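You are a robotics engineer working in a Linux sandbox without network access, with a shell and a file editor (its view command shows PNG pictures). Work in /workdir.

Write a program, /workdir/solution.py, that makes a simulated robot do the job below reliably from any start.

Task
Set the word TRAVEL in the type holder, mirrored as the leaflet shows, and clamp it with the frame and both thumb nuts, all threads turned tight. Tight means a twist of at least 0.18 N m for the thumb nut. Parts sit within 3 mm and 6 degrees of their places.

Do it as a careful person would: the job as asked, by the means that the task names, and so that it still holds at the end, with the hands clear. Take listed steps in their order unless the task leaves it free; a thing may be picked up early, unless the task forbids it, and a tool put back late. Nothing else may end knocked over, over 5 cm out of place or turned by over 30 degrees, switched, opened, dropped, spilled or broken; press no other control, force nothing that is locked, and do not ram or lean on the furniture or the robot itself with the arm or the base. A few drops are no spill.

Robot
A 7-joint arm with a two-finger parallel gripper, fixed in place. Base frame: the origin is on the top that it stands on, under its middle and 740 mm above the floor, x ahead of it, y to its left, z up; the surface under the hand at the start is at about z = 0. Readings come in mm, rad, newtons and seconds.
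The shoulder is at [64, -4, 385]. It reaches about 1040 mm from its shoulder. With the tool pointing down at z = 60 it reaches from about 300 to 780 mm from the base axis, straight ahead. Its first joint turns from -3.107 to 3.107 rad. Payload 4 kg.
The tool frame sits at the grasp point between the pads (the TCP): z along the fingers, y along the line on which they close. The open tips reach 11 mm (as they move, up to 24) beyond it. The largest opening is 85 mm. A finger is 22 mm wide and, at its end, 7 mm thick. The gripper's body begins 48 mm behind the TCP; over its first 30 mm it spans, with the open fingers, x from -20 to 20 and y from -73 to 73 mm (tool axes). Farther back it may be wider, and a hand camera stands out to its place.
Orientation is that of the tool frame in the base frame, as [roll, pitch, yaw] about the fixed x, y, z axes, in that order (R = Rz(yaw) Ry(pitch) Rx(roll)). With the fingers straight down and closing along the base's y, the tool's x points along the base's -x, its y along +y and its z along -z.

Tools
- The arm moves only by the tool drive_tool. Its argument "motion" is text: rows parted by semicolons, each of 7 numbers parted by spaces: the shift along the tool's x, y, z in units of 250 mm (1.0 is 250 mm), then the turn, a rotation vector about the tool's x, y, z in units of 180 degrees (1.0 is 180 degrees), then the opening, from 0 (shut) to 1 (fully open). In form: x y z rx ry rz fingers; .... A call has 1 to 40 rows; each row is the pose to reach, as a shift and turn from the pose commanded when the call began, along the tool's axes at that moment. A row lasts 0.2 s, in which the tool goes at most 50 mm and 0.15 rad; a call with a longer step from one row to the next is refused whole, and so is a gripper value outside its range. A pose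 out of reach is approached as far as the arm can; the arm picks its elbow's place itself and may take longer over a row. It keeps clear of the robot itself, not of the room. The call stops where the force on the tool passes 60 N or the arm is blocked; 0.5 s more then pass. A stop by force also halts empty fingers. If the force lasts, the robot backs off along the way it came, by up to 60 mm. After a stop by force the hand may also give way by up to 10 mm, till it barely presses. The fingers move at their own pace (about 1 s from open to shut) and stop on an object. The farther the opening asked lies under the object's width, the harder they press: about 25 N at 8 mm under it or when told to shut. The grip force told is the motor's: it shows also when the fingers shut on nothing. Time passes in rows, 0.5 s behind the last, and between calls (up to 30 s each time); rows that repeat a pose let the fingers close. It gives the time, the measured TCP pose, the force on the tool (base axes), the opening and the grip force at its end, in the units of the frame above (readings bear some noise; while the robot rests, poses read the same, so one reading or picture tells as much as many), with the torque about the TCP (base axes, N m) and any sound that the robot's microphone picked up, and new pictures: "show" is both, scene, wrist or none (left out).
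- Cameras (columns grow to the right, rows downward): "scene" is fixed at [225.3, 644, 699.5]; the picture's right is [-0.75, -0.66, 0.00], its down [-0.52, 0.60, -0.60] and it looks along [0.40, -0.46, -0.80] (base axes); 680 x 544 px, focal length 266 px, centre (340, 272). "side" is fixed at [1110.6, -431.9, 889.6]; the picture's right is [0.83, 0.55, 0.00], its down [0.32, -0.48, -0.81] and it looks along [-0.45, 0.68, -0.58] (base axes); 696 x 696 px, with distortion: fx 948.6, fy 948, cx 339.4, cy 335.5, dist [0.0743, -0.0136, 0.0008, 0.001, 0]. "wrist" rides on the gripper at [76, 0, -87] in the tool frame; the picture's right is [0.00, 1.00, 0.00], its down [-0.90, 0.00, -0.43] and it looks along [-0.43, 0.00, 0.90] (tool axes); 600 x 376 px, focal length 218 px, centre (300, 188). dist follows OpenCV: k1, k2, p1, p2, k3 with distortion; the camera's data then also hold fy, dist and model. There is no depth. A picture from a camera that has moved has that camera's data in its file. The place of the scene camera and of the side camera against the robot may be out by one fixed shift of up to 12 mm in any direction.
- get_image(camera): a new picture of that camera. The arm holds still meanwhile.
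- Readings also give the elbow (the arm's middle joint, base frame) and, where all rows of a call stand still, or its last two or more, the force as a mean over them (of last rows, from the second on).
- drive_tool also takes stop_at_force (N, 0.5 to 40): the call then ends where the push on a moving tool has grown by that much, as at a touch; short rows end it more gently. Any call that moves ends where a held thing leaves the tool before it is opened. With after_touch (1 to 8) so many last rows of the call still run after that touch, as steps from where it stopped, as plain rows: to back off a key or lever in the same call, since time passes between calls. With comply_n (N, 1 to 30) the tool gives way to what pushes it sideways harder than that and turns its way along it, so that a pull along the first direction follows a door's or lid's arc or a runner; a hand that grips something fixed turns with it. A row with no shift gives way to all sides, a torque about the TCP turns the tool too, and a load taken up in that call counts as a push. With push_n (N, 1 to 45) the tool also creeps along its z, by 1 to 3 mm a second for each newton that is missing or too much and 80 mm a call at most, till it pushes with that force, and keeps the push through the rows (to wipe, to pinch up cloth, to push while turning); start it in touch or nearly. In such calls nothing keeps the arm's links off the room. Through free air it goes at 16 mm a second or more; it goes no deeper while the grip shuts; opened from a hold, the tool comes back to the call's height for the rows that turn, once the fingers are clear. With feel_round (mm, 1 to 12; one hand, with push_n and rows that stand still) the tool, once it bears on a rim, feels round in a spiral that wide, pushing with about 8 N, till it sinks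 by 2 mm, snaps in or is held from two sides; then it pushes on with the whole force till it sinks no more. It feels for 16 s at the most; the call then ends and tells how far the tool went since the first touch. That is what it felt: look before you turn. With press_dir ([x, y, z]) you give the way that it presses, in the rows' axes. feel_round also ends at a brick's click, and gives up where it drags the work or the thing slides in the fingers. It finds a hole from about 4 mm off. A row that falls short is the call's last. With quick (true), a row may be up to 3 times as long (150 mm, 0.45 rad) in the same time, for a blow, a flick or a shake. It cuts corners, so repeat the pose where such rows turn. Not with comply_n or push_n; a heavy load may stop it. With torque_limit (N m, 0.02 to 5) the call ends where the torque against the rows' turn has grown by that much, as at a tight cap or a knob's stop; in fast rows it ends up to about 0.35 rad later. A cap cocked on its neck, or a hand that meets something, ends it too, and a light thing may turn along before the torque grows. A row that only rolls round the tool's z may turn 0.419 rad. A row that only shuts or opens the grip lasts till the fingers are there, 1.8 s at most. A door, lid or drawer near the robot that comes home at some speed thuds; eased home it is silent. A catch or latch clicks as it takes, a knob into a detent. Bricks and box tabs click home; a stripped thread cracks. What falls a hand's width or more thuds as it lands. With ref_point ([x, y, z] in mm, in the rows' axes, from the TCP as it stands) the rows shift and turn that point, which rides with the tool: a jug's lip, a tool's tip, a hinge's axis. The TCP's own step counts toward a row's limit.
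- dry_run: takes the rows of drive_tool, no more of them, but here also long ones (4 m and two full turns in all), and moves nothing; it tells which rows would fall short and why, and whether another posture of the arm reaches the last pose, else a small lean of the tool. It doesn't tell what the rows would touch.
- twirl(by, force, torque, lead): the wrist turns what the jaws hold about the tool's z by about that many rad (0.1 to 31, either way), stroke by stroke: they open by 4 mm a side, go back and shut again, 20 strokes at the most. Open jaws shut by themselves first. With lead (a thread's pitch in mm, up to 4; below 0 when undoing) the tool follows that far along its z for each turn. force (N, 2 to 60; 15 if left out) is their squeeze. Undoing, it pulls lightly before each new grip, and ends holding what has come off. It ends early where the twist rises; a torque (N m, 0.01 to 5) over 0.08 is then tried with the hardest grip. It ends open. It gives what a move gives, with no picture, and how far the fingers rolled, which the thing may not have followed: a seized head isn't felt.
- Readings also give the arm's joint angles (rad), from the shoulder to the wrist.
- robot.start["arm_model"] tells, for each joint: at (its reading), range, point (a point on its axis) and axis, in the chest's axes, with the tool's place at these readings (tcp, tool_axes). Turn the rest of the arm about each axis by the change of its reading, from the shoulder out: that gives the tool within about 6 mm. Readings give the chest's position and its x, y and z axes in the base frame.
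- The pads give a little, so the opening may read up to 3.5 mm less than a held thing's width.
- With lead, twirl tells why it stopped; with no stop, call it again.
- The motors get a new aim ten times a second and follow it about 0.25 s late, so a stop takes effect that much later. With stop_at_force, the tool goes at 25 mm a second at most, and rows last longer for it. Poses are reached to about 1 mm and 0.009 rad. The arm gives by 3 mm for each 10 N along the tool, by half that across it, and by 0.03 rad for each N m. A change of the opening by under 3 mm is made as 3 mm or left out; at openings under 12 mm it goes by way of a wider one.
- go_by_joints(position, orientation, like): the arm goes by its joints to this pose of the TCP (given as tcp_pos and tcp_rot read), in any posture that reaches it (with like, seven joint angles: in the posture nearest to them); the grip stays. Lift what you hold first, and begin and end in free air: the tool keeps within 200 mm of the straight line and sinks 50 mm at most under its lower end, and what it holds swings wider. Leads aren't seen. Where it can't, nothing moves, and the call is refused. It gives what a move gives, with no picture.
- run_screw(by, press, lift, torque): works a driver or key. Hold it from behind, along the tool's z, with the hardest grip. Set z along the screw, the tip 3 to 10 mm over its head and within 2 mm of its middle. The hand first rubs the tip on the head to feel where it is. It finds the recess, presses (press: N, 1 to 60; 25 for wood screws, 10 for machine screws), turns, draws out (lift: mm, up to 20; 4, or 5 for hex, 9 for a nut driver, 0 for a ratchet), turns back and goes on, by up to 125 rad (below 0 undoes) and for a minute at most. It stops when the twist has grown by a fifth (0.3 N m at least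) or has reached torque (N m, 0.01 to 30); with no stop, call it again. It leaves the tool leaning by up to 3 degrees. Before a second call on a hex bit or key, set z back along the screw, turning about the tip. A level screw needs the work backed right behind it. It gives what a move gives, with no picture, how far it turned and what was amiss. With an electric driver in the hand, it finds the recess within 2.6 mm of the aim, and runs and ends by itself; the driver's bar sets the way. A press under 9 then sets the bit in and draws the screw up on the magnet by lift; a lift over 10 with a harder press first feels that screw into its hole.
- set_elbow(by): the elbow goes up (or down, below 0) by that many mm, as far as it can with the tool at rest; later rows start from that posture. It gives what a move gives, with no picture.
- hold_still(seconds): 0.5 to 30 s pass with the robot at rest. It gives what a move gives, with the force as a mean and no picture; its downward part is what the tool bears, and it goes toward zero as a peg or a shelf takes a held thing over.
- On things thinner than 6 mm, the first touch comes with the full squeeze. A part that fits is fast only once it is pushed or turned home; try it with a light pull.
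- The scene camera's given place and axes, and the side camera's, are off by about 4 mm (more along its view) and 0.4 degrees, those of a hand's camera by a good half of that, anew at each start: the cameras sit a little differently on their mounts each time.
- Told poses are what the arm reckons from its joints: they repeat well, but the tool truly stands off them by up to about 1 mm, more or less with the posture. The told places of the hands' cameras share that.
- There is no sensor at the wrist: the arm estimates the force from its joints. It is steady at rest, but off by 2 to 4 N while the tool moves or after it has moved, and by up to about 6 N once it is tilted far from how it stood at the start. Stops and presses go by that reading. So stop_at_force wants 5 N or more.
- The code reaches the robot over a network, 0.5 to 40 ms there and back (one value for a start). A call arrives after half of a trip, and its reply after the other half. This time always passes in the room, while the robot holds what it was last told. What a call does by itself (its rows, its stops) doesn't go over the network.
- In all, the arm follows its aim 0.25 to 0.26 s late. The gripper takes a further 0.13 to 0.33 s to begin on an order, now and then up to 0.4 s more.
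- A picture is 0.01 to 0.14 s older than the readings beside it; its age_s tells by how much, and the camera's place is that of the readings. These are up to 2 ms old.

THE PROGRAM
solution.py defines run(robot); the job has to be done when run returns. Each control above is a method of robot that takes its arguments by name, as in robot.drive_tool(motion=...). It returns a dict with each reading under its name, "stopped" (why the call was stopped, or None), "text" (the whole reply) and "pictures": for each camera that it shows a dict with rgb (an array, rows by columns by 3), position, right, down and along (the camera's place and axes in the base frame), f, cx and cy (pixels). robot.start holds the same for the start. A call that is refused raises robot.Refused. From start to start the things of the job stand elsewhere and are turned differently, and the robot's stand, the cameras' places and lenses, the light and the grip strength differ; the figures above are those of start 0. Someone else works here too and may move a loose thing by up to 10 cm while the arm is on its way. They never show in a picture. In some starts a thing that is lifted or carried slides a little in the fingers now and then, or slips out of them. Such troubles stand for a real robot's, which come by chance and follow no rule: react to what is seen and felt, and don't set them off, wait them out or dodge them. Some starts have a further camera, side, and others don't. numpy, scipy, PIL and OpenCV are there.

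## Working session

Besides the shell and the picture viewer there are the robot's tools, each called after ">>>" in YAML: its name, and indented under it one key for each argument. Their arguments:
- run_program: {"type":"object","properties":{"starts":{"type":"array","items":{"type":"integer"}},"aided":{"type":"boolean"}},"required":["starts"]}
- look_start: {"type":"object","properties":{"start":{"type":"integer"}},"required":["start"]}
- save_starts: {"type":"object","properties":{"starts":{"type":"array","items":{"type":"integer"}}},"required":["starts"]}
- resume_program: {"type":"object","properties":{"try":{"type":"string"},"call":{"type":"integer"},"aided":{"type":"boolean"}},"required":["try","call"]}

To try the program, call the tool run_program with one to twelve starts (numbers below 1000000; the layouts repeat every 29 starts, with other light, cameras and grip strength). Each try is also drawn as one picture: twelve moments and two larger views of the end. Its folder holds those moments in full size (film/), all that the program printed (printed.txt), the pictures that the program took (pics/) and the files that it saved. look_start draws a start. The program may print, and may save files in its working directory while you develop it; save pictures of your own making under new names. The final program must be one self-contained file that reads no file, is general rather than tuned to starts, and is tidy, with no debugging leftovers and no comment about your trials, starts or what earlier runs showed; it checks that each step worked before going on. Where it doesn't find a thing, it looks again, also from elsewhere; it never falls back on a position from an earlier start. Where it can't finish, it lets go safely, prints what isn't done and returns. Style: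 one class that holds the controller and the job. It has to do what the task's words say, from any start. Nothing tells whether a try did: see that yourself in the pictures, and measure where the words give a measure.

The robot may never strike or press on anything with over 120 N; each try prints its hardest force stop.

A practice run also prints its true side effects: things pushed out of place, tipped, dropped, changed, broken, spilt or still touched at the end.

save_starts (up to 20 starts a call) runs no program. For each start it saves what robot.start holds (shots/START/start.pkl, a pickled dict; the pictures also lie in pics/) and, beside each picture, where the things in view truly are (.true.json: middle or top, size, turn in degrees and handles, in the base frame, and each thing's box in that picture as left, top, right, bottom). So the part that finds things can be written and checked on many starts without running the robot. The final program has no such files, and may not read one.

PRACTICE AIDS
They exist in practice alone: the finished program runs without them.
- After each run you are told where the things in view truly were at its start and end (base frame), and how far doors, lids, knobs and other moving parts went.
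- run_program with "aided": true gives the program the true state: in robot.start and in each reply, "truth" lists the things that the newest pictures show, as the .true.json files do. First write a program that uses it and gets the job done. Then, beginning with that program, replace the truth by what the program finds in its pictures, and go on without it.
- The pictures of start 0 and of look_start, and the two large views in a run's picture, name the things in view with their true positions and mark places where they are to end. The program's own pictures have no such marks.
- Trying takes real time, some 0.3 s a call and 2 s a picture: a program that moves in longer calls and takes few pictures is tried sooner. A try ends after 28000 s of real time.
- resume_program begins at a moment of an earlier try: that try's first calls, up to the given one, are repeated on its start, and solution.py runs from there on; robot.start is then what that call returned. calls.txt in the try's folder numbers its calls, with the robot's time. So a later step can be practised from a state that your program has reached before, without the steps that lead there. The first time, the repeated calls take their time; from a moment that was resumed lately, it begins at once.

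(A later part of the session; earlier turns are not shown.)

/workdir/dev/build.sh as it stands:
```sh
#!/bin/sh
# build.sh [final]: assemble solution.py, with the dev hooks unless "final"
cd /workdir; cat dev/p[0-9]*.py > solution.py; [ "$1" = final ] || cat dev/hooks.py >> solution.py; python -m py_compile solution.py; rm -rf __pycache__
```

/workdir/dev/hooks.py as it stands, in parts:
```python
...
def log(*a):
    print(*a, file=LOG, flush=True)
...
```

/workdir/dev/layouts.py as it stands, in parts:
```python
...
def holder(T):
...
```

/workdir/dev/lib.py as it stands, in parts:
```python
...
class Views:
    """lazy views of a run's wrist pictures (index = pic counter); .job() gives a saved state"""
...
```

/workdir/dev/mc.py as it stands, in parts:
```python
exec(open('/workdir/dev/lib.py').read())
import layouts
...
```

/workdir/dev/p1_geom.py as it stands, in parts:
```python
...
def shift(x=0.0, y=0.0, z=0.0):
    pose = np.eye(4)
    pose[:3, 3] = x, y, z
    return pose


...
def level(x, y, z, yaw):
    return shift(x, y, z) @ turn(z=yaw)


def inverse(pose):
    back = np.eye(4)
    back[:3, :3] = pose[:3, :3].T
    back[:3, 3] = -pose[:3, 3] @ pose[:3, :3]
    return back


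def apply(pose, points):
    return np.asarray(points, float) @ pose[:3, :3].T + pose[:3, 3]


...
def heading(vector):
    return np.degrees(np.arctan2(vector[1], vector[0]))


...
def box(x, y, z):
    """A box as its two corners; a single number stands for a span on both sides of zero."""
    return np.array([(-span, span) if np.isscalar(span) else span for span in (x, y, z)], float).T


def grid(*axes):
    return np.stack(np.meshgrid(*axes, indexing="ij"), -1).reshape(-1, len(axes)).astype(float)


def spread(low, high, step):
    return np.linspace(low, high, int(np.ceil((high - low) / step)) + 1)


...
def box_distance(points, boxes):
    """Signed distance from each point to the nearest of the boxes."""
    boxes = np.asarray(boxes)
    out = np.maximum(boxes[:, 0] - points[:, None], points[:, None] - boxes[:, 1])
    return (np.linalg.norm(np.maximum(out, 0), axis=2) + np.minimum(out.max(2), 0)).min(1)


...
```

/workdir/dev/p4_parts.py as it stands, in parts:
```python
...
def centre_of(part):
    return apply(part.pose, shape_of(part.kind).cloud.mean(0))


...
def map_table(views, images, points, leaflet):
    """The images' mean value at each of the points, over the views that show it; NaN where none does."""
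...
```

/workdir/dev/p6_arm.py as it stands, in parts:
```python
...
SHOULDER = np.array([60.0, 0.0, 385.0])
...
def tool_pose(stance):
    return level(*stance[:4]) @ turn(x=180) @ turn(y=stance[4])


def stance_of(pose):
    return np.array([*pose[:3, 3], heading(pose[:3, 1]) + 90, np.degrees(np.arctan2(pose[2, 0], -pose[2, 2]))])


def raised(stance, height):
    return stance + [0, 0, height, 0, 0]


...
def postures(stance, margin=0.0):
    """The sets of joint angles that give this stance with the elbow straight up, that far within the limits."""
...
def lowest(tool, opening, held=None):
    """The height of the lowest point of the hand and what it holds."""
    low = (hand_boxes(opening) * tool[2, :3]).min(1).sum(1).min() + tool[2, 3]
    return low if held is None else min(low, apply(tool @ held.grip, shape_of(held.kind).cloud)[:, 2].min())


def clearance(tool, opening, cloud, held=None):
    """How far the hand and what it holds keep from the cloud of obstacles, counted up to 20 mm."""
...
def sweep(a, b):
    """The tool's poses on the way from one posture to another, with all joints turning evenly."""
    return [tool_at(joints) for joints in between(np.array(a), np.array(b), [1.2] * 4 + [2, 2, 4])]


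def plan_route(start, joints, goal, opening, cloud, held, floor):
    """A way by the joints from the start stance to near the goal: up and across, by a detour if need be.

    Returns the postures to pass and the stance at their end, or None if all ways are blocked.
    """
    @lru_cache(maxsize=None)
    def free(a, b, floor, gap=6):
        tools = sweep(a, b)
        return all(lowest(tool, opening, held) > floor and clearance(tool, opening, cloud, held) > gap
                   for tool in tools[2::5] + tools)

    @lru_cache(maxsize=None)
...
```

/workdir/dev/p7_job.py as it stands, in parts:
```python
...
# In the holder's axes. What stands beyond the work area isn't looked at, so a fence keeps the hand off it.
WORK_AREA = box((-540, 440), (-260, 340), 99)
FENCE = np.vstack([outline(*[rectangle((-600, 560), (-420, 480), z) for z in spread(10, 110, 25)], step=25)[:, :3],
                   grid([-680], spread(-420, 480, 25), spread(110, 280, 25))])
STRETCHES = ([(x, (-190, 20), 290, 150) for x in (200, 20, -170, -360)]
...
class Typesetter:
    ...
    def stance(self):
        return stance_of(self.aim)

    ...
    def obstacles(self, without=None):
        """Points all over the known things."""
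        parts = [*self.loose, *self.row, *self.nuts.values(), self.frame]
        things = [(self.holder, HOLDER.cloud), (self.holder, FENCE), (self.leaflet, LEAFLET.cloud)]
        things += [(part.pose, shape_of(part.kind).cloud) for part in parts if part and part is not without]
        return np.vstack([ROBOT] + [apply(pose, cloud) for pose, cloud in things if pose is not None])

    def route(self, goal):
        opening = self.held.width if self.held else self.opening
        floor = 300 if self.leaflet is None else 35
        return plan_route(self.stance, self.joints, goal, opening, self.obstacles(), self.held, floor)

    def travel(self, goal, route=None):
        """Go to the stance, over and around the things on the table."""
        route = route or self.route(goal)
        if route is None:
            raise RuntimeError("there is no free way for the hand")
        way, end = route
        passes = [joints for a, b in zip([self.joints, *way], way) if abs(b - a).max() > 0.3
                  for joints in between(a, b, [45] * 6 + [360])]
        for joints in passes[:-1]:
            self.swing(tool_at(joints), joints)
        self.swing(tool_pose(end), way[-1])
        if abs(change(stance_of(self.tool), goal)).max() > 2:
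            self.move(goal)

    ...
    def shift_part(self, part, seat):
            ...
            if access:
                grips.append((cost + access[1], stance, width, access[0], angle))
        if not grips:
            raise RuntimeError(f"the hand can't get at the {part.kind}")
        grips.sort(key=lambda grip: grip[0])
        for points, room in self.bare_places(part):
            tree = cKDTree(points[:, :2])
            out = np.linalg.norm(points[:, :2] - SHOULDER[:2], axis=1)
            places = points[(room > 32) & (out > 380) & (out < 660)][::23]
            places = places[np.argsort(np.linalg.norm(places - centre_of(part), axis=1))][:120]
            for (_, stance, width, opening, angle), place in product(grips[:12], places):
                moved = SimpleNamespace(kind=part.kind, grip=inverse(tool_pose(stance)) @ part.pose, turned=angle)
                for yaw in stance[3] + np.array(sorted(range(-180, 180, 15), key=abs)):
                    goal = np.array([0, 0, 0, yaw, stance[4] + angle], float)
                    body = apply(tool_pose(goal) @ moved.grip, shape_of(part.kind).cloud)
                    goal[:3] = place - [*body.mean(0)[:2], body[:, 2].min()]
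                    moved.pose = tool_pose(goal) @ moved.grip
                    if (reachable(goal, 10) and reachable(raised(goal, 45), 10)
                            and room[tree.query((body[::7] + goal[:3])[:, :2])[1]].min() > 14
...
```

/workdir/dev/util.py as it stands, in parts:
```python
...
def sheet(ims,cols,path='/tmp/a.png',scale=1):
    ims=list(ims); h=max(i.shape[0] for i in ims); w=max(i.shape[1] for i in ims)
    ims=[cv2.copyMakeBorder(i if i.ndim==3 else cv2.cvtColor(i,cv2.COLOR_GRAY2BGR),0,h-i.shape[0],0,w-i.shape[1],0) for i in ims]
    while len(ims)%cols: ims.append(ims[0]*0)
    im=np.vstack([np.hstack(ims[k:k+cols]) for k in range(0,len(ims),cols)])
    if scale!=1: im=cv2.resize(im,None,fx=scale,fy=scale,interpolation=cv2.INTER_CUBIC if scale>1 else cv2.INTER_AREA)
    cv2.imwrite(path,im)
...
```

```bash
cd /workdir; for s in 60 61 68; do echo == $s; grep -n -B6 -A9 -m1 "!! .*frame has left the" runs/025_start$s/log.txt | cut -c1-170; done; echo == 62;  grep -n -B6 -A12 -m1 "!! .*didn" runs/025_start62/log.txt | cut -c1-170
```

```text
== 60
201-      -> [<frame [40.2, -121.3, 0.0] -151.1>] 
202-    -> <frame [40.2, -121.3, 0.0] -151.1> 
203-    pick [<frame [40.2, -121.3, 0.0] -151.1>, [719.2, -96.8, 42.1, 253.9, 0.0], 36, 48] t=560 call=315 pic=95
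204-      feel [[0, 0, -32.00]] t=568 call=317 pic=95
205-      -> 0.50 tcp(H) [40.2, -121.6, 42.6] F(H) [1.4, 1.3, 0.3] w 48.0 
206-      STOP stopped in row 4: the held thing left the tool; the commanded pose is now the measured one 1.6
207:    !! pick: the frame has left the fingers
208-  !! fetch: the frame has left the fingers
209-!! lay_frame: the frame has left the fingers
210-recover [] t=575 call=320 pic=95
211-check_holder [] t=576 call=321 pic=95
212--> None row [<T [40.8, 0.2, 30.0] -0.1>, <R [24.7, 0.3, 30.0] 0.6>, <A [8.7, 0.5, 30.0] 0.0>, <V [-7.3, 0.1, 30.0] -0.3>, <E [-23.3, 0.5, 30.0] -0.3>, <L [-40.3, 0.6,
213-lay_frame [] t=583 call=327 pic=97
214-  fetch [frame, <(4, 4)>] t=583 call=327 pic=97
215-    find [frame] t=583 call=327 pic=97
216-      examine_frame [<frame [40.6, -121.7, 0.0] -151.0>] t=583 call=327 pic=97
== 61
139-      pick [<frame [84.8, -99.9, 0.0] 19.9>, [557.9, 577.7, 42.9, -250.1, 20.0], 36, 48.00] t=371 call=195 pic=57
140-        feel [[0, 0, -32.00]] t=381 call=197 pic=57
141-        -> 0.11 tcp(H) [78.1, -102.3, 43.0] F(H) [-0.5, -0.1, 0.8] w 48.0 
142-      set_down [[528.7, 183.8, 42.9, -355.1, 20.0]] t=387 call=200 pic=57
143-      POSTURE [ 39.  74.  -2.  40. -28.  56.  72.] [ 36.  69.  -3.  55. -40.  43.  72.]
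144-      STOP the held thing left the tool; the commanded pose is now the measured one 0.0
145:      !! set_down: the frame has left the fingers
146-    !! shift_part: the frame has left the fingers
147-  !! fetch: the frame has left the fingers
148-!! lay_frame: the frame has left the fingers
149-recover [] t=389 call=201 pic=57
150-check_holder [] t=390 call=203 pic=57
151--> None row [<T [41.1, -0.2, 30.0] -0.1>, <R [25.0, -0.2, 30.0] -0.0>, <A [8.9, -0.1, 30.0] -0.2>, <V [-7.3, -0.1, 30.0] -0.2>, <E [-23.3, -0.5, 30.0] -0.1>, <L [-39.
152-lay_frame [] t=398 call=208 pic=59
153-  fetch [frame, <(4, 4)>] t=398 call=208 pic=59
154-    find [frame] t=398 call=208 pic=59
== 68
179-      -> [<frame [-32.3, -110.9, 0.0] -163.8>] 
180-    -> <frame [-32.3, -110.9, 0.0] -163.8> 
181-    pick [<frame [-32.3, -110.9, 0.0] -163.8>, [566.5, 367.3, 42.1, -73.7, 0.0], 36, 48] t=474 call=259 pic=73
182-      feel [[0, 0, -32.00]] t=491 call=261 pic=73
183-      -> -0.40 tcp(H) [-32.1, -111.1, 41.7] F(H) [0.7, -3.3, -0.1] w 48.0 
184-      STOP stopped in row 4: the held thing left the tool; the commanded pose is now the measured one 0.0
185:    !! pick: the frame has left the fingers
186-  !! fetch: the frame has left the fingers
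187-!! lay_frame: the frame has left the fingers
188-recover [] t=497 call=264 pic=73
189-check_holder [] t=501 call=267 pic=73
190--> None row [<T [40.8, 0.7, 30.0] 0.0>, <R [24.7, 0.9, 30.0] 0.1>, <A [8.7, 0.5, 30.0] -0.2>, <V [-7.3, 0.8, 30.0] -0.1>, <E [-23.3, 0.7, 30.0] -0.5>, <L [-39.5, 1.1,
191-lay_frame [] t=507 call=272 pic=75
192-  fetch [frame, <(4, 4)>] t=507 call=272 pic=75
193-    find [frame] t=507 call=272 pic=75
194-      examine_frame [<frame [-32.9, -110.9, 0.0] -163.6>] t=507 call=272 pic=75
== 62
61-      examine [[426.6, -284.3, 19.6]] t=159 call=103 pic=37
62-      -> [<A [-248.6, -47.1, 6.0] 51.6>] 
63-    -> <A [-248.6, -47.1, 6.0] 51.6> 
64-    pick [<A [-248.6, -47.1, 6.0] 51.6>, [427.0, -289.6, 39.8, 96.5, 0.0], 20, 32] t=162 call=107 pic=39
65-      feel [[0, 0, -32.00]] t=175 call=109 pic=39
66-      -> -0.20 tcp(H) [-252.4, -51.3, 39.6] F(H) [0.5, -0.4, 0.0] w 31.9 
67:    !! pick: the fingers didn't get hold of the A
68-  !! fetch: the fingers didn't get hold of the A
69-!! set_sort: the fingers didn't get hold of the A
70-recover [] t=182 call=112 pic=39
71-check_holder [] t=183 call=113 pic=39
72--> None row [<T [41.1, -0.4, 30.0] -0.3>, <R [24.9, -0.9, 30.0] 0.1>] frame None nuts [] tight set()
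73-set_sort [] t=188 call=118 pic=41
74-  fetch [A, <(4, 4)>] t=188 call=118 pic=41
75-    find [A] t=188 call=118 pic=41
76-      examine [[426.3, -284.1, 19.6]] t=188 call=118 pic=41
77-      -> [] 
78-      examine [[409.8, -375.8, 14.5]] t=191 call=122 pic=43
79-      -> [<E [-325.4, -105.7, 0.0] 6.2>] 
```

```bash
cd /workdir && echo == 65; grep -n -A4 "pick \[<[AV]" runs/025_start65/log.txt | cut -c1-170; grep -n "<K" runs/025_start65/log.txt | cut -c1-200|head; echo == 69; sed -n 10,130p runs/025_start69/log.txt | grep -v "measure_held\|check_holder\|None row\|None grip"| cut -c1-170
```

```text
== 65
64:    pick [<A [-225.0, -117.2, 6.0] -106.4>, [566.9, 175.9, 39.8, -16.5, 0.0], 20, 26] t=189 call=109 pic=40
65-      feel [[0, 0, -32.00]] t=193 call=111 pic=40
66-      -> 0.30 tcp(H) [-223.0, -111.7, 40.1] F(H) [1.5, -2.5, 0.4] w 26.4 
67-  measure_held [] t=204 call=115 pic=40
68-  -> None grip [5.44, 0.0, 34.18] pitch 0.0 truth-est(tool) [1.0, 0.3, -0.6] tilt 0
--
83:    pick [<V [-239.8, -32.3, 6.0] -179.3>, [487.2, 165.1, 39.8, -89.3, 0.0], 20, 32] t=228 call=130 pic=45
84-      feel [[0, 0, -32.00]] t=233 call=132 pic=45
85-      -> 0.20 tcp(H) [-234.1, -32.1, 40.0] F(H) [-0.4, -2.7, 1.0] w 31.9 
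86-  measure_held [] t=248 call=136 pic=45
87-  -> None grip [5.72, -0.0, 34.15] pitch 0.0 truth-est(tool) [1.1, 0.2, -1.1] tilt 0
16:      -> [<K [-191.3, -108.0, 6.0] -0.5>, <A [-226.0, -117.0, 6.0] -106.6>] 
62:      -> [<A [-225.0, -117.2, 6.0] -106.4>, <K [-190.2, -108.3, 6.0] -0.6>] 
== 69
      -> None <spot [-418.5, 119.9, 0.0] -89.9>0.28 <spot [-50.1, 87.9, 0.0] -89.9>0.36 <spot [153.6, 73.5, 0.0] -89.9>0.53 <spot [-113.0, 66.8, 0.0] -89.9>0.34 <spot [-3
      examine [[382.2, 652.7, 14.5]] t=67 call=33 pic=15
      -> [<nut [152.4, 74.3, 0.0] -89.9>] 
      examine [[421.1, 709.6, 14.5]] t=72 call=37 pic=17
      -> [<nut [209.8, 35.8, 0.0] -89.9>] 
      examine [[367.2, 449.0, 14.5]] t=74 call=41 pic=19
      -> [<E [-51.8, 89.0, 0.0] 120.8>] 
      examine [[388.1, 386.1, 14.5]] t=80 call=46 pic=21
      -> [<V [-114.5, 68.6, 0.0] 52.7>] 
      examine [[454.0, 308.3, 14.5]] t=83 call=50 pic=23
      -> [<F [-191.0, 2.6, 6.0] -0.2>] 
      examine [[564.8, 308.3, 14.5]] t=86 call=54 pic=25
      -> [<K [-190.8, -109.5, 6.0] -0.8>] 
      examine [[636.7, 191.5, 14.5]] t=88 call=58 pic=27
      -> [<R [-304.9, -181.2, 0.0] 121.0>] 
      examine [[466.0, 149.6, 14.5]] t=92 call=62 pic=29
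      -> [<T [-351.5, -9.5, 0.0] -60.0>] 
    -> <T [-351.5, -9.5, 0.0] -60.0> 
    pick [<T [-351.5, -9.5, 0.0] -60.0>, [459.1, 144.6, 33.8, 29.9, 0.0], 20, 32] t=97 call=67 pic=31
      feel [[0, 0, -32.06]] t=105 call=70 pic=31
      -> -0.60 tcp(H) [-354.2, -4.8, 33.2] F(H) [0.7, -0.2, 0.2] w 31.9 
      STOP the held thing left the tool; the commanded pose is now the measured one 0.0
!! set_sort: the T has left the fingers
recover [] t=112 call=74 pic=31
set_sort [] t=122 call=81 pic=33
  fetch [T, <(4, 4)>] t=122 call=81 pic=33
    find [T] t=122 call=81 pic=33
      examine [[504.8, 271.5, 14.5]] t=122 call=81 pic=33
      -> [<T [-253.2, -49.6, 6.0] -42.8>] 
    -> <T [-253.2, -49.6, 6.0] -42.8> 
    pick [<T [-253.2, -49.6, 6.0] -42.8>, [500.5, 241.5, 39.8, 47.0, 0.0], 20, 32] t=125 call=85 pic=35
      feel [[0, 0, -32.00]] t=131 call=87 pic=35
      -> -0.20 tcp(H) [-257.0, -45.8, 39.6] F(H) [1.9, 0.6, -1.3] w 31.5 
  feel [[0, 0, -25.28]] t=140 call=93 pic=36
  -> -0.40 tcp(H) [30.4, 0.4, 67.4] F(H) [0.7, 0.9, -0.8] w 19.9 
  feel [[0.0, 11.4, 0.0]] t=144 call=94 pic=36
  -> 0.85 tcp(H) [41.0, 0.2, 68.3] F(H) [-3.0, 1.9, 0.6] w 19.9 
  release [] t=149 call=95 pic=36
  -> <T [45.3, 0.2, 35.1] -0.0> tcp(H) [41.5, -0.7, 97.8] F(H) [0.2, 1.0, -1.2] w 27.9 
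set_sort [] t=160 call=102 pic=38
  fetch [R, <(4, 4)>] t=160 call=102 pic=38
    find [R] t=160 call=102 pic=38
      examine [[635.6, 193.5, 13.6]] t=160 call=102 pic=38
      -> [<R [-304.3, -181.2, 0.0] 120.6>] 
    -> <R [-304.3, -181.2, 0.0] 120.6> 
    pick [<R [-304.3, -181.2, 0.0] 120.6>, [640.3, 196.9, 33.8, 30.5, 0.0], 20, 32] t=164 call=106 pic=40
      feel [[0, 0, -32.00]] t=171 call=109 pic=40
      -> -0.40 tcp(H) [-301.6, -185.8, 33.4] F(H) [0.9, 0.8, 0.5] w 31.9 
  feel [[0, 0, -25.44]] t=186 call=115 pic=41
  -> -0.30 tcp(H) [11.5, 0.2, 67.5] F(H) [0.1, 1.9, -0.2] w 19.9 
  feel [[0.0, 12.8, 0.0]] t=190 call=116 pic=41
  -> 4.18 tcp(H) [19.9, 0.1, 67.5] F(H) [-0.1, 1.3, -0.2] w 19.9 stopped in row 22: the force on the tool
  release [] t=195 call=117 pic=41
  -> <R [25.8, 0.1, 34.3] 0.1> tcp(H) [19.7, 0.1, 97.9] F(H) [1.4, 0.3, 0.6] w 27.9 
set_sort [] t=206 call=124 pic=43
  fetch [A, <(4, 4)>] t=206 call=124 pic=43
    find [A] t=206 call=124 pic=43
      examine [[603.8, 449.0, 14.5]] t=206 call=124 pic=43
      -> [<L [-46.8, -151.6, 0.0] 172.2>] 
      examine [[412.1, 188.5, 14.5]] t=210 call=128 pic=45
      -> [<A [-312.3, 45.0, 0.0] 70.0>] 
    -> <A [-312.3, 45.0, 0.0] 70.0> 
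    pick [<A [-312.3, 45.0, 0.0] 70.0>, [414.6, 184.9, 33.8, 159.8, 0.0], 20, 32] t=215 call=133 pic=47
      feel [[0, 0, -34.60]] t=229 call=135 pic=47
      -> 0.10 tcp(H) [-314.4, 39.9, 33.9] F(H) [1.9, 1.8, 0.5] w 31.9 
      STOP stopped in row 4: the held thing left the tool; the commanded pose is now the measured one 0.0
    !! pick: the A has left the fingers
  !! fetch: the A has left the fingers
!! set_sort: the A has left the fingers
recover [] t=235 call=138 pic=47
set_sort [] t=245 call=145 pic=49
  fetch [A, <(4, 4)>] t=245 call=145 pic=49
    find [A] t=245 call=145 pic=49
      examine [[409.4, 186.7, 14.5]] t=245 call=145 pic=49
      -> [<spot [-291.4, 66.1, 0.0] -89.9>] 
      examine [[388.4, 207.7, 14.5]] t=251 call=150 pic=51
        recognise_fallen [[<view>, <view>], [388.4, 207.7, 14.5]] t=254 call=154 pic=53
        -> [sort, <(4, 4)>] 
      -> [<sort [-296.6, 55.9, 8.3] 70.1 fallen>] 
      examine [[334.2, 80.7, 14.5]] t=266 call=162 pic=57
        recognise_fallen [[<view>, <view>], [334.2, 83.7, 14.5]] t=273 call=166 pic=59
      -> [<other [-415.5, 119.9, 0.0] -89.9>] 
      examine [[385.7, 207.0, 8.3]] t=273 call=166 pic=59
        recognise_fallen [[<view>, <view>], [388.7, 207.0, 14.5]] t=278 call=170 pic=61
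        -> [sort, <(4, 4)>] 
      -> [<sort [-296.7, 56.1, 8.3] 70.1 fallen>] 
    -> <sort [-296.7, 56.1, 8.3] 70.1 fallen> 
    shift_part [<sort [-296.7, 56.1, 8.3] 70.1 fallen>, <(4, 4)>] t=290 call=178 pic=65
      pick [<sort [-296.7, 56.1, 8.3] 70.1 fallen>, [390.8, 204.9, 30.6, -18.8, 0.0], 20, 32.00] t=301 call=183 pic=67
        feel [[0, 0, -32.06]] t=315 call=186 pic=67
        -> 1.21 tcp(H) [-293.8, 63.5, 31.8] F(H) [1.2, 0.8, 3.4] w 32.3 
      set_down [[421.4, 145.5, 30.3, -78.8, 0.0]] t=321 call=189 pic=67
        feel [[0, 0, -37.85]] t=325 call=191 pic=67
        -> 6.30 tcp(H) [-353.5, 32.6, 32.6] F(H) [0.6, 0.5, -0.5] w 19.9 stopped in row 25: the force on the tool
        release [] t=331 call=192 pic=67
        -> <sort [-360.2, 31.3, 8.2] -78.6 fallen> tcp(H) [-353.9, 32.3, 63.2] F(H) [0.4, 0.7, 0.7] w 27.9 
    find [A] t=333 call=194 pic=67
      examine [[420.4, 152.2, 14.5]] t=333 call=194 pic=67
        recognise_fallen [[<view>, <view>], [420.4, 149.2, 14.5]] t=339 call=200 pic=69
        -> [sort, <(4, 4)>] 
      -> [<sort [-359.9, 31.0, 8.7] 10.1 fallen>] 
    -> <sort [-359.9, 31.0, 8.7] 10.1 fallen> 
    shift_part [<sort [-359.9, 31.0, 8.7] 10.1 fallen>, <(4, 4)>] t=355 call=208 pic=73
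      pick [<sort [-359.9, 31.0, 8.7] 10.1 fallen>, [418.1, 165.2, 27.3, -258.5, -45.0], 20, 32.00] t=366 call=212 pic=75
        feel [[0, 0, -32.01]] t=373 call=215 pic=75
        -> -0.05 tcp(H) [-334.1, 36.1, 27.2] F(H) [-0.7, -0.4, 1.1] w 32.3 
      set_down [[482.6, 110.2, 26.6, -243.5, 45.0]] t=379 call=218 pic=75
        feel [[0, 0, -38.06]] t=390 call=222 pic=75
        -> 4.20 tcp(H) [-388.6, -28.5, 26.8] F(H) [1.4, 0.9, 0.5] w 19.9 stopped in row 3: the force on the tool 
```

```bash
cd /workdir && cat > /tmp/t4.py <<'EOF'
exec(open('/workdir/dev/lib.py').read())
ims=[]
for run in ('025_start69','025_start60','024_start28','024_start5'):
    V=Views(run); J=V.st
    xs,ys=spread(-560,480,2),spread(-340,340,2); P=apply(J.holder,grid(xs,ys,[0]))
    W=[V[i] for i in range(2,17)]; W=[v for v in W if v.camera[2,3]>240]
    im=np.stack([map_table(W,[v.rgb[...,c].copy() for v in W],P,J.leaflet) for c in (2,1,0)],-1)
    im=np.ascontiguousarray(np.nan_to_num(im).reshape(len(xs),-1,3).transpose(1,0,2)[::-1]).astype(np.uint8)
    for y in (-300,-200,-100): cv2.line(im,(0,(340-y)//2),(20,(340-y)//2),(0,0,255),1); cv2.putText(im,str(y),(22,(340-y)//2+4),0,.35,(0,0,255))
    for x in (200,300,400): cv2.line(im,((x+560)//2,0),((x+560)//2,20),(0,0,255),1)
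    ims.append(im)
sheet(ims,2,scale=1.4)
EOF
python /tmp/t4.py; grep -h -A3 "  set_down" runs/02[45]*/log.txt | grep "tcp(H)" | cut -c1-70 | awk '{print $4,$5}' | tr '\n' ' '
```

```text
[-320.0, 70.3, [-354.2, -76.9, [-234.2, -38.1, [-238.7, 40.9, [47.1, -109.5, [-309.8, 45.3, [-360.0, 42.8, [-7.7, -97.3, [-222.1, -41.3, [-315.3, -76.8, [-62.8, -89.7, [-112.5, -173.4, [-225.7, -64.2, [-362.1, -72.9, [-66.0, -98.5, [43.5, -88.6, [-328.2, -70.2, [-31.2, -82.7, [32.1, -93.3, [16.0, -101.0, [-93.1, 94.3, [-34.8, -110.8, [-353.5, 32.6, [-388.6, -28.5, [-325.2, -60.2, [-68.1, 92.0, [-71.1, 92.7, [113.8, 91.1, 
```

View /tmp/a.png

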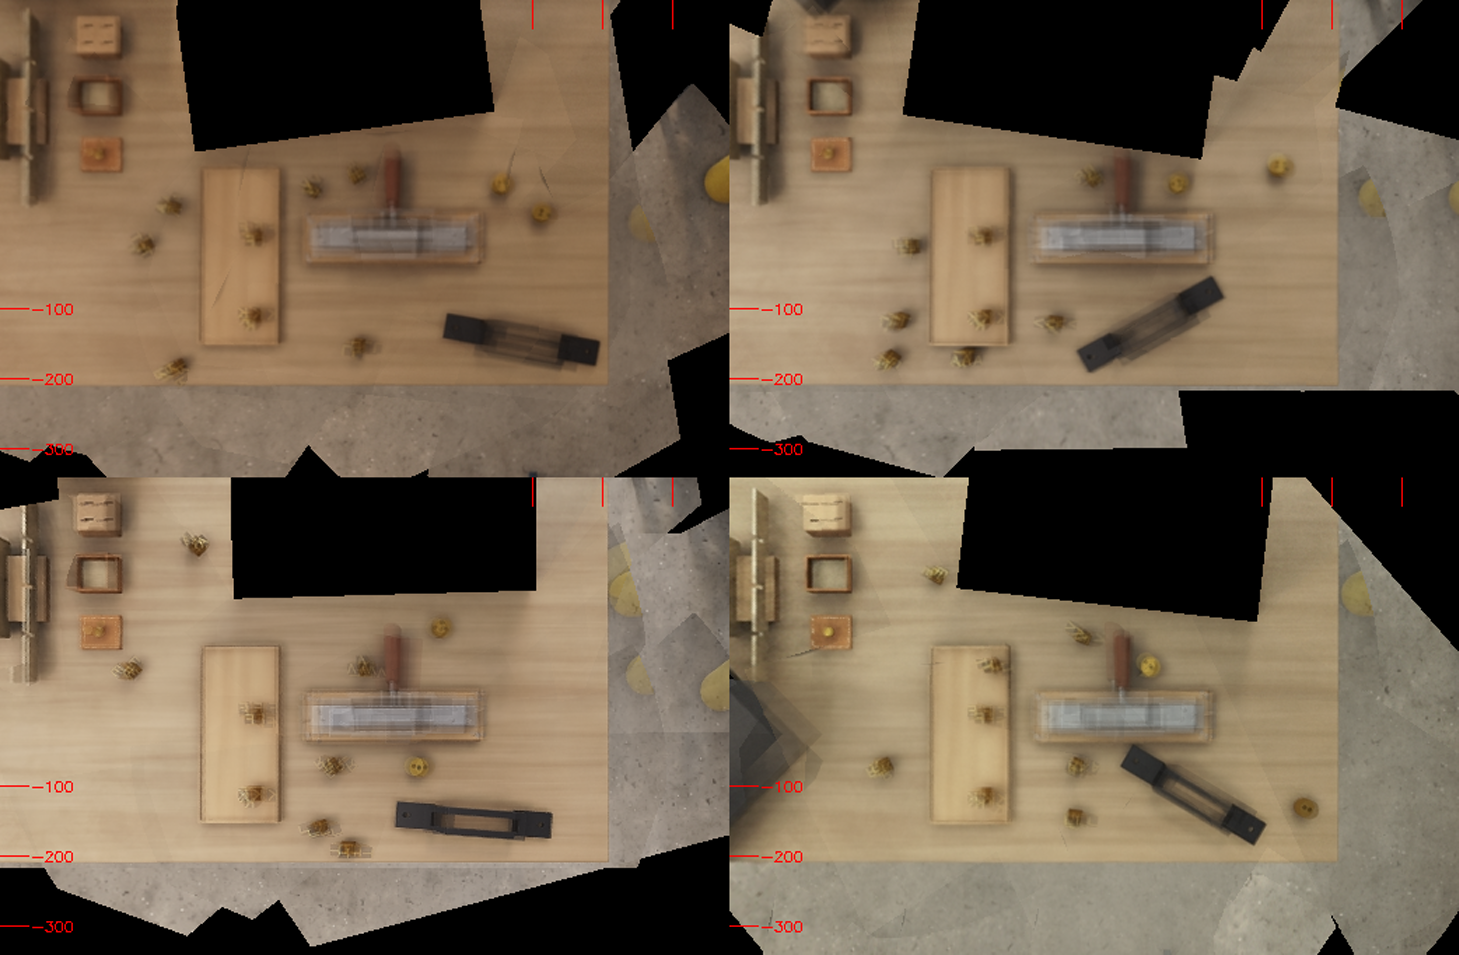

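```bash
cd /workdir && cat > /tmp/t5.py <<'EOF'
exec(open('/workdir/dev/lib.py').read())
import re
for run in sorted(glob.glob('/workdir/runs/02[45]_*')):
    V=Views(os.path.basename(run)); J=V.st; J.loose=[]; J.row=[]; J.frame=None; J.nuts={}
    L=open(run+'/log.txt').read().split('\n'); out=[]
    for i,l in enumerate(L):
        m=re.search(r'pick \[<(\w+) \[(.*?)\] (\S+?)( fallen)?>, \[(.*?)\], (\d+)',l)
        if not m: continue
        st=np.array(eval(m[5])); kind=m[1]; pose=J.holder@level(*eval(m[2]),float(m[3]))
        held=SimpleNamespace(kind=kind,grip=inverse(tool_pose(st))@pose)
        m2=re.search(r'set_down \[\[(.*?)\]\]',L[i+3])
        if m2: goal=raised(np.array(eval(m2[1])),34)
        elif kind=='nut': goal=np.r_[apply(J.holder,[0,0,83]),heading(J.holder[:3,3]-SHOULDER)+140,0]
        else: goal=stance_of(J.holder@shift(z=60)@inverse(held.grip))
        if m[4]: held=None
        up=raised(st,45); q=postures(up)[0]
        r=plan_route(up,q,goal,int(m[6]),J.obstacles(),held,35)
        if r is None: continue
        way=[q,*r[0]]; P=apply(inverse(J.holder),[t[:3,3] for a,b in zip(way,way[1:]) for t in sweep(a,b)])
        e=np.minimum(P[:,1]+208,308-P[:,0])
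        if e.min()<45: out.append(f"{kind}{'*' if m2 else ''} start {e[0]:.0f} min {e.min():.0f} end {e[-1]:.0f} frac {np.mean(e<30):.2f}")
    print(os.path.basename(run),out,flush=True)
EOF
python /tmp/t5.py
```

```text
024_start15 ['A start 25 min 25 end 209 frac 0.03']
024_start19 []
024_start21 []
024_start28 ['T start 28 min 28 end 209 frac 0.03', 'frame* start 62 min 22 end 131 frac 0.34']
024_start5 []
024_start6 ['E start 41 min 41 end 209 frac 0.00']
025_start58 ['frame* start 94 min 45 end 132 frac 0.00']
025_start60 ['A start 44 min 44 end 209 frac 0.00', 'sort* start 24 min 24 end 35 frac 0.74', 'sort* start 45 min -43 end 144 frac 0.51', 'E start 34 min 34 end 209 frac 0.00']
025_start61 ['frame* start 114 min 38 end 135 frac 0.00', 'nut* start 20 min 20 end 111 frac 0.26']
025_start62 ['R start 32 min 32 end 209 frac 0.00', 'nut start 36 min 36 end 209 frac 0.00']
025_start65 ['frame start 36 min 36 end 209 frac 0.00']
025_start66 ['frame* start 86 min 20 end 138 frac 0.24']
025_start67 ['nut* start 38 min 38 end 108 frac 0.00']
025_start68 ['T start 30 min 30 end 209 frac 0.04']
025_start69 ['R start 23 min 23 end 209 frac 0.07', 'frame* start 68 min 34 end 149 frac 0.00']
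025_start70 ['T start 40 min 40 end 209 frac 0.00', 'nut* start 35 min 35 end 193 frac 0.00']
```

```bash
cd /workdir && python - <<'EOF'
p='dev/p6_arm.py'; s=open(p).read()
s=s.replace('''def plan_route(start, joints, goal, opening, cloud, held, floor):
    """A way by the joints from the start stance to near the goal: up and across, by a detour if need be.

    Returns''','''def plan_route(start, joints, goal, opening, cloud, held, floor, allowed=lambda place: True):
    """A way by the joints from the start stance to near the goal: up and across, by a detour if need be.

    The hand keeps above the floor height, off the cloud of obstacles and to the allowed places.
    Returns''')
s=s.replace('''        return all(lowest(tool, opening, held) > floor and clearance(tool, opening, cloud, held) > gap
                   for tool in tools[2::5] + tools)''','''        return all(allowed(tool[:3, 3]) and lowest(tool, opening, held) > floor
                   and clearance(tool, opening, cloud, held) > gap for tool in tools[2::5] + tools)''')
open(p,'w').write(s)
p='dev/p7_job.py'; s=open(p).read()
s=s.replace('''WORK_AREA = box((-540, 440), (-260, 340), 99)
''','''WORK_AREA = box((-540, 440), (-260, 340), 99)
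INNER_AREA = box((-540, 250), (-150, 340), 999)
''')
old=s[s.index("    def route(self, goal):"):s.index("    def travel(")]
new='''    def outlying(self, places):
        """How far these places lie outside the inner part of the work area, toward the table's edges."""
        return box_distance(apply(inverse(self.holder), places), [INNER_AREA]).clip(0)

    def route(self, goal):
        """A way to the goal, or None. A held part is kept well over the table, if that can be done."""
        ends = np.array([self.stance[:3], goal[:3]])

        def over_table(place):
            leeway = self.outlying(ends) - 0.3 * np.linalg.norm((ends - place)[:, :2], axis=1)
            return self.outlying([place])[0] < 10 + max(0, *leeway)

        plan = partial(plan_route, self.stance, self.joints, goal, self.held.width if self.held else self.opening,
                       self.obstacles(), self.held, 300 if self.leaflet is None else 35)
        return self.held and plan(over_table) or plan()

'''
s=s.replace(old,new)
s=s.replace("places = points[(room > 32) & (out > 380) & (out < 660)][::23]","places = points[(room > 32) & (out > 380) & (out < 660) & (self.outlying(points) == 0)][::23]")
open(p,'w').write(s)
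s=open('/tmp/t5.py').read()
s=s.replace("r=plan_route(up,q,goal,int(m[6]),J.obstacles(),held,35)","J.aim=tool_pose(up); J.reply={'joint angles':np.radians(q)}; J.held=held or SimpleNamespace(kind='sort',grip=shift(z=15)); J.held.width=int(m[6]); t0=time.time(); r=J.route(goal); dt=time.time()-t0")
s=s.replace("if e.min()<45:","if e.min()<45 or dt>3:").replace("frac {np.mean(e<30):.2f}","frac {np.mean(e<30):.2f} {dt:.1f}s")
open('/tmp/t5.py','w').write(s)
EOF
python /tmp/t5.py
```

```text
024_start15 ['A start 25 min 25 end 209 frac 0.03 0.0s']
024_start19 []
024_start21 []
024_start28 ['T start 28 min 28 end 209 frac 0.03 0.0s']
024_start5 []
024_start6 ['E start 41 min 41 end 209 frac 0.00 0.0s', 'sort* start 398 min 199 end 254 frac 0.00 3.9s']
025_start58 []
025_start60 ['A start 44 min 44 end 209 frac 0.00 0.0s', 'sort* start 24 min 24 end 35 frac 0.09 0.2s', 'E start 34 min 34 end 209 frac 0.00 0.0s']
025_start61 ['nut* start 20 min 20 end 111 frac 0.26 0.0s']
025_start62 ['R start 32 min 32 end 209 frac 0.00 0.0s', 'nut start 36 min 36 end 209 frac 0.00 0.1s']
025_start65 ['frame start 36 min 36 end 209 frac 0.00 0.0s']
025_start66 []
025_start67 ['nut* start 38 min 38 end 108 frac 0.00 0.0s']
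025_start68 ['T start 30 min 30 end 209 frac 0.04 0.0s']
025_start69 ['R start 23 min 23 end 209 frac 0.07 0.0s']
025_start70 ['T start 40 min 40 end 209 frac 0.00 0.0s', 'nut* start 35 min 35 end 193 frac 0.00 0.0s']
```

```bash
cd /workdir && python - <<'EOF'
p='dev/p7_job.py'; s=open(p).read()
s=s.replace(" & (self.outlying(points) == 0)][::23]","][::23]")
s=s.replace("""            places = places[np.argsort(np.linalg.norm(places - centre_of(part), axis=1))][:120]
""","""            costs = np.linalg.norm(places - centre_of(part), axis=1) + 30 * self.outlying(places)
            places = places[np.argsort(costs)][:120]
""")
open(p,'w').write(s)
EOF
sh dev/build.sh
```

```text
(no output)
```

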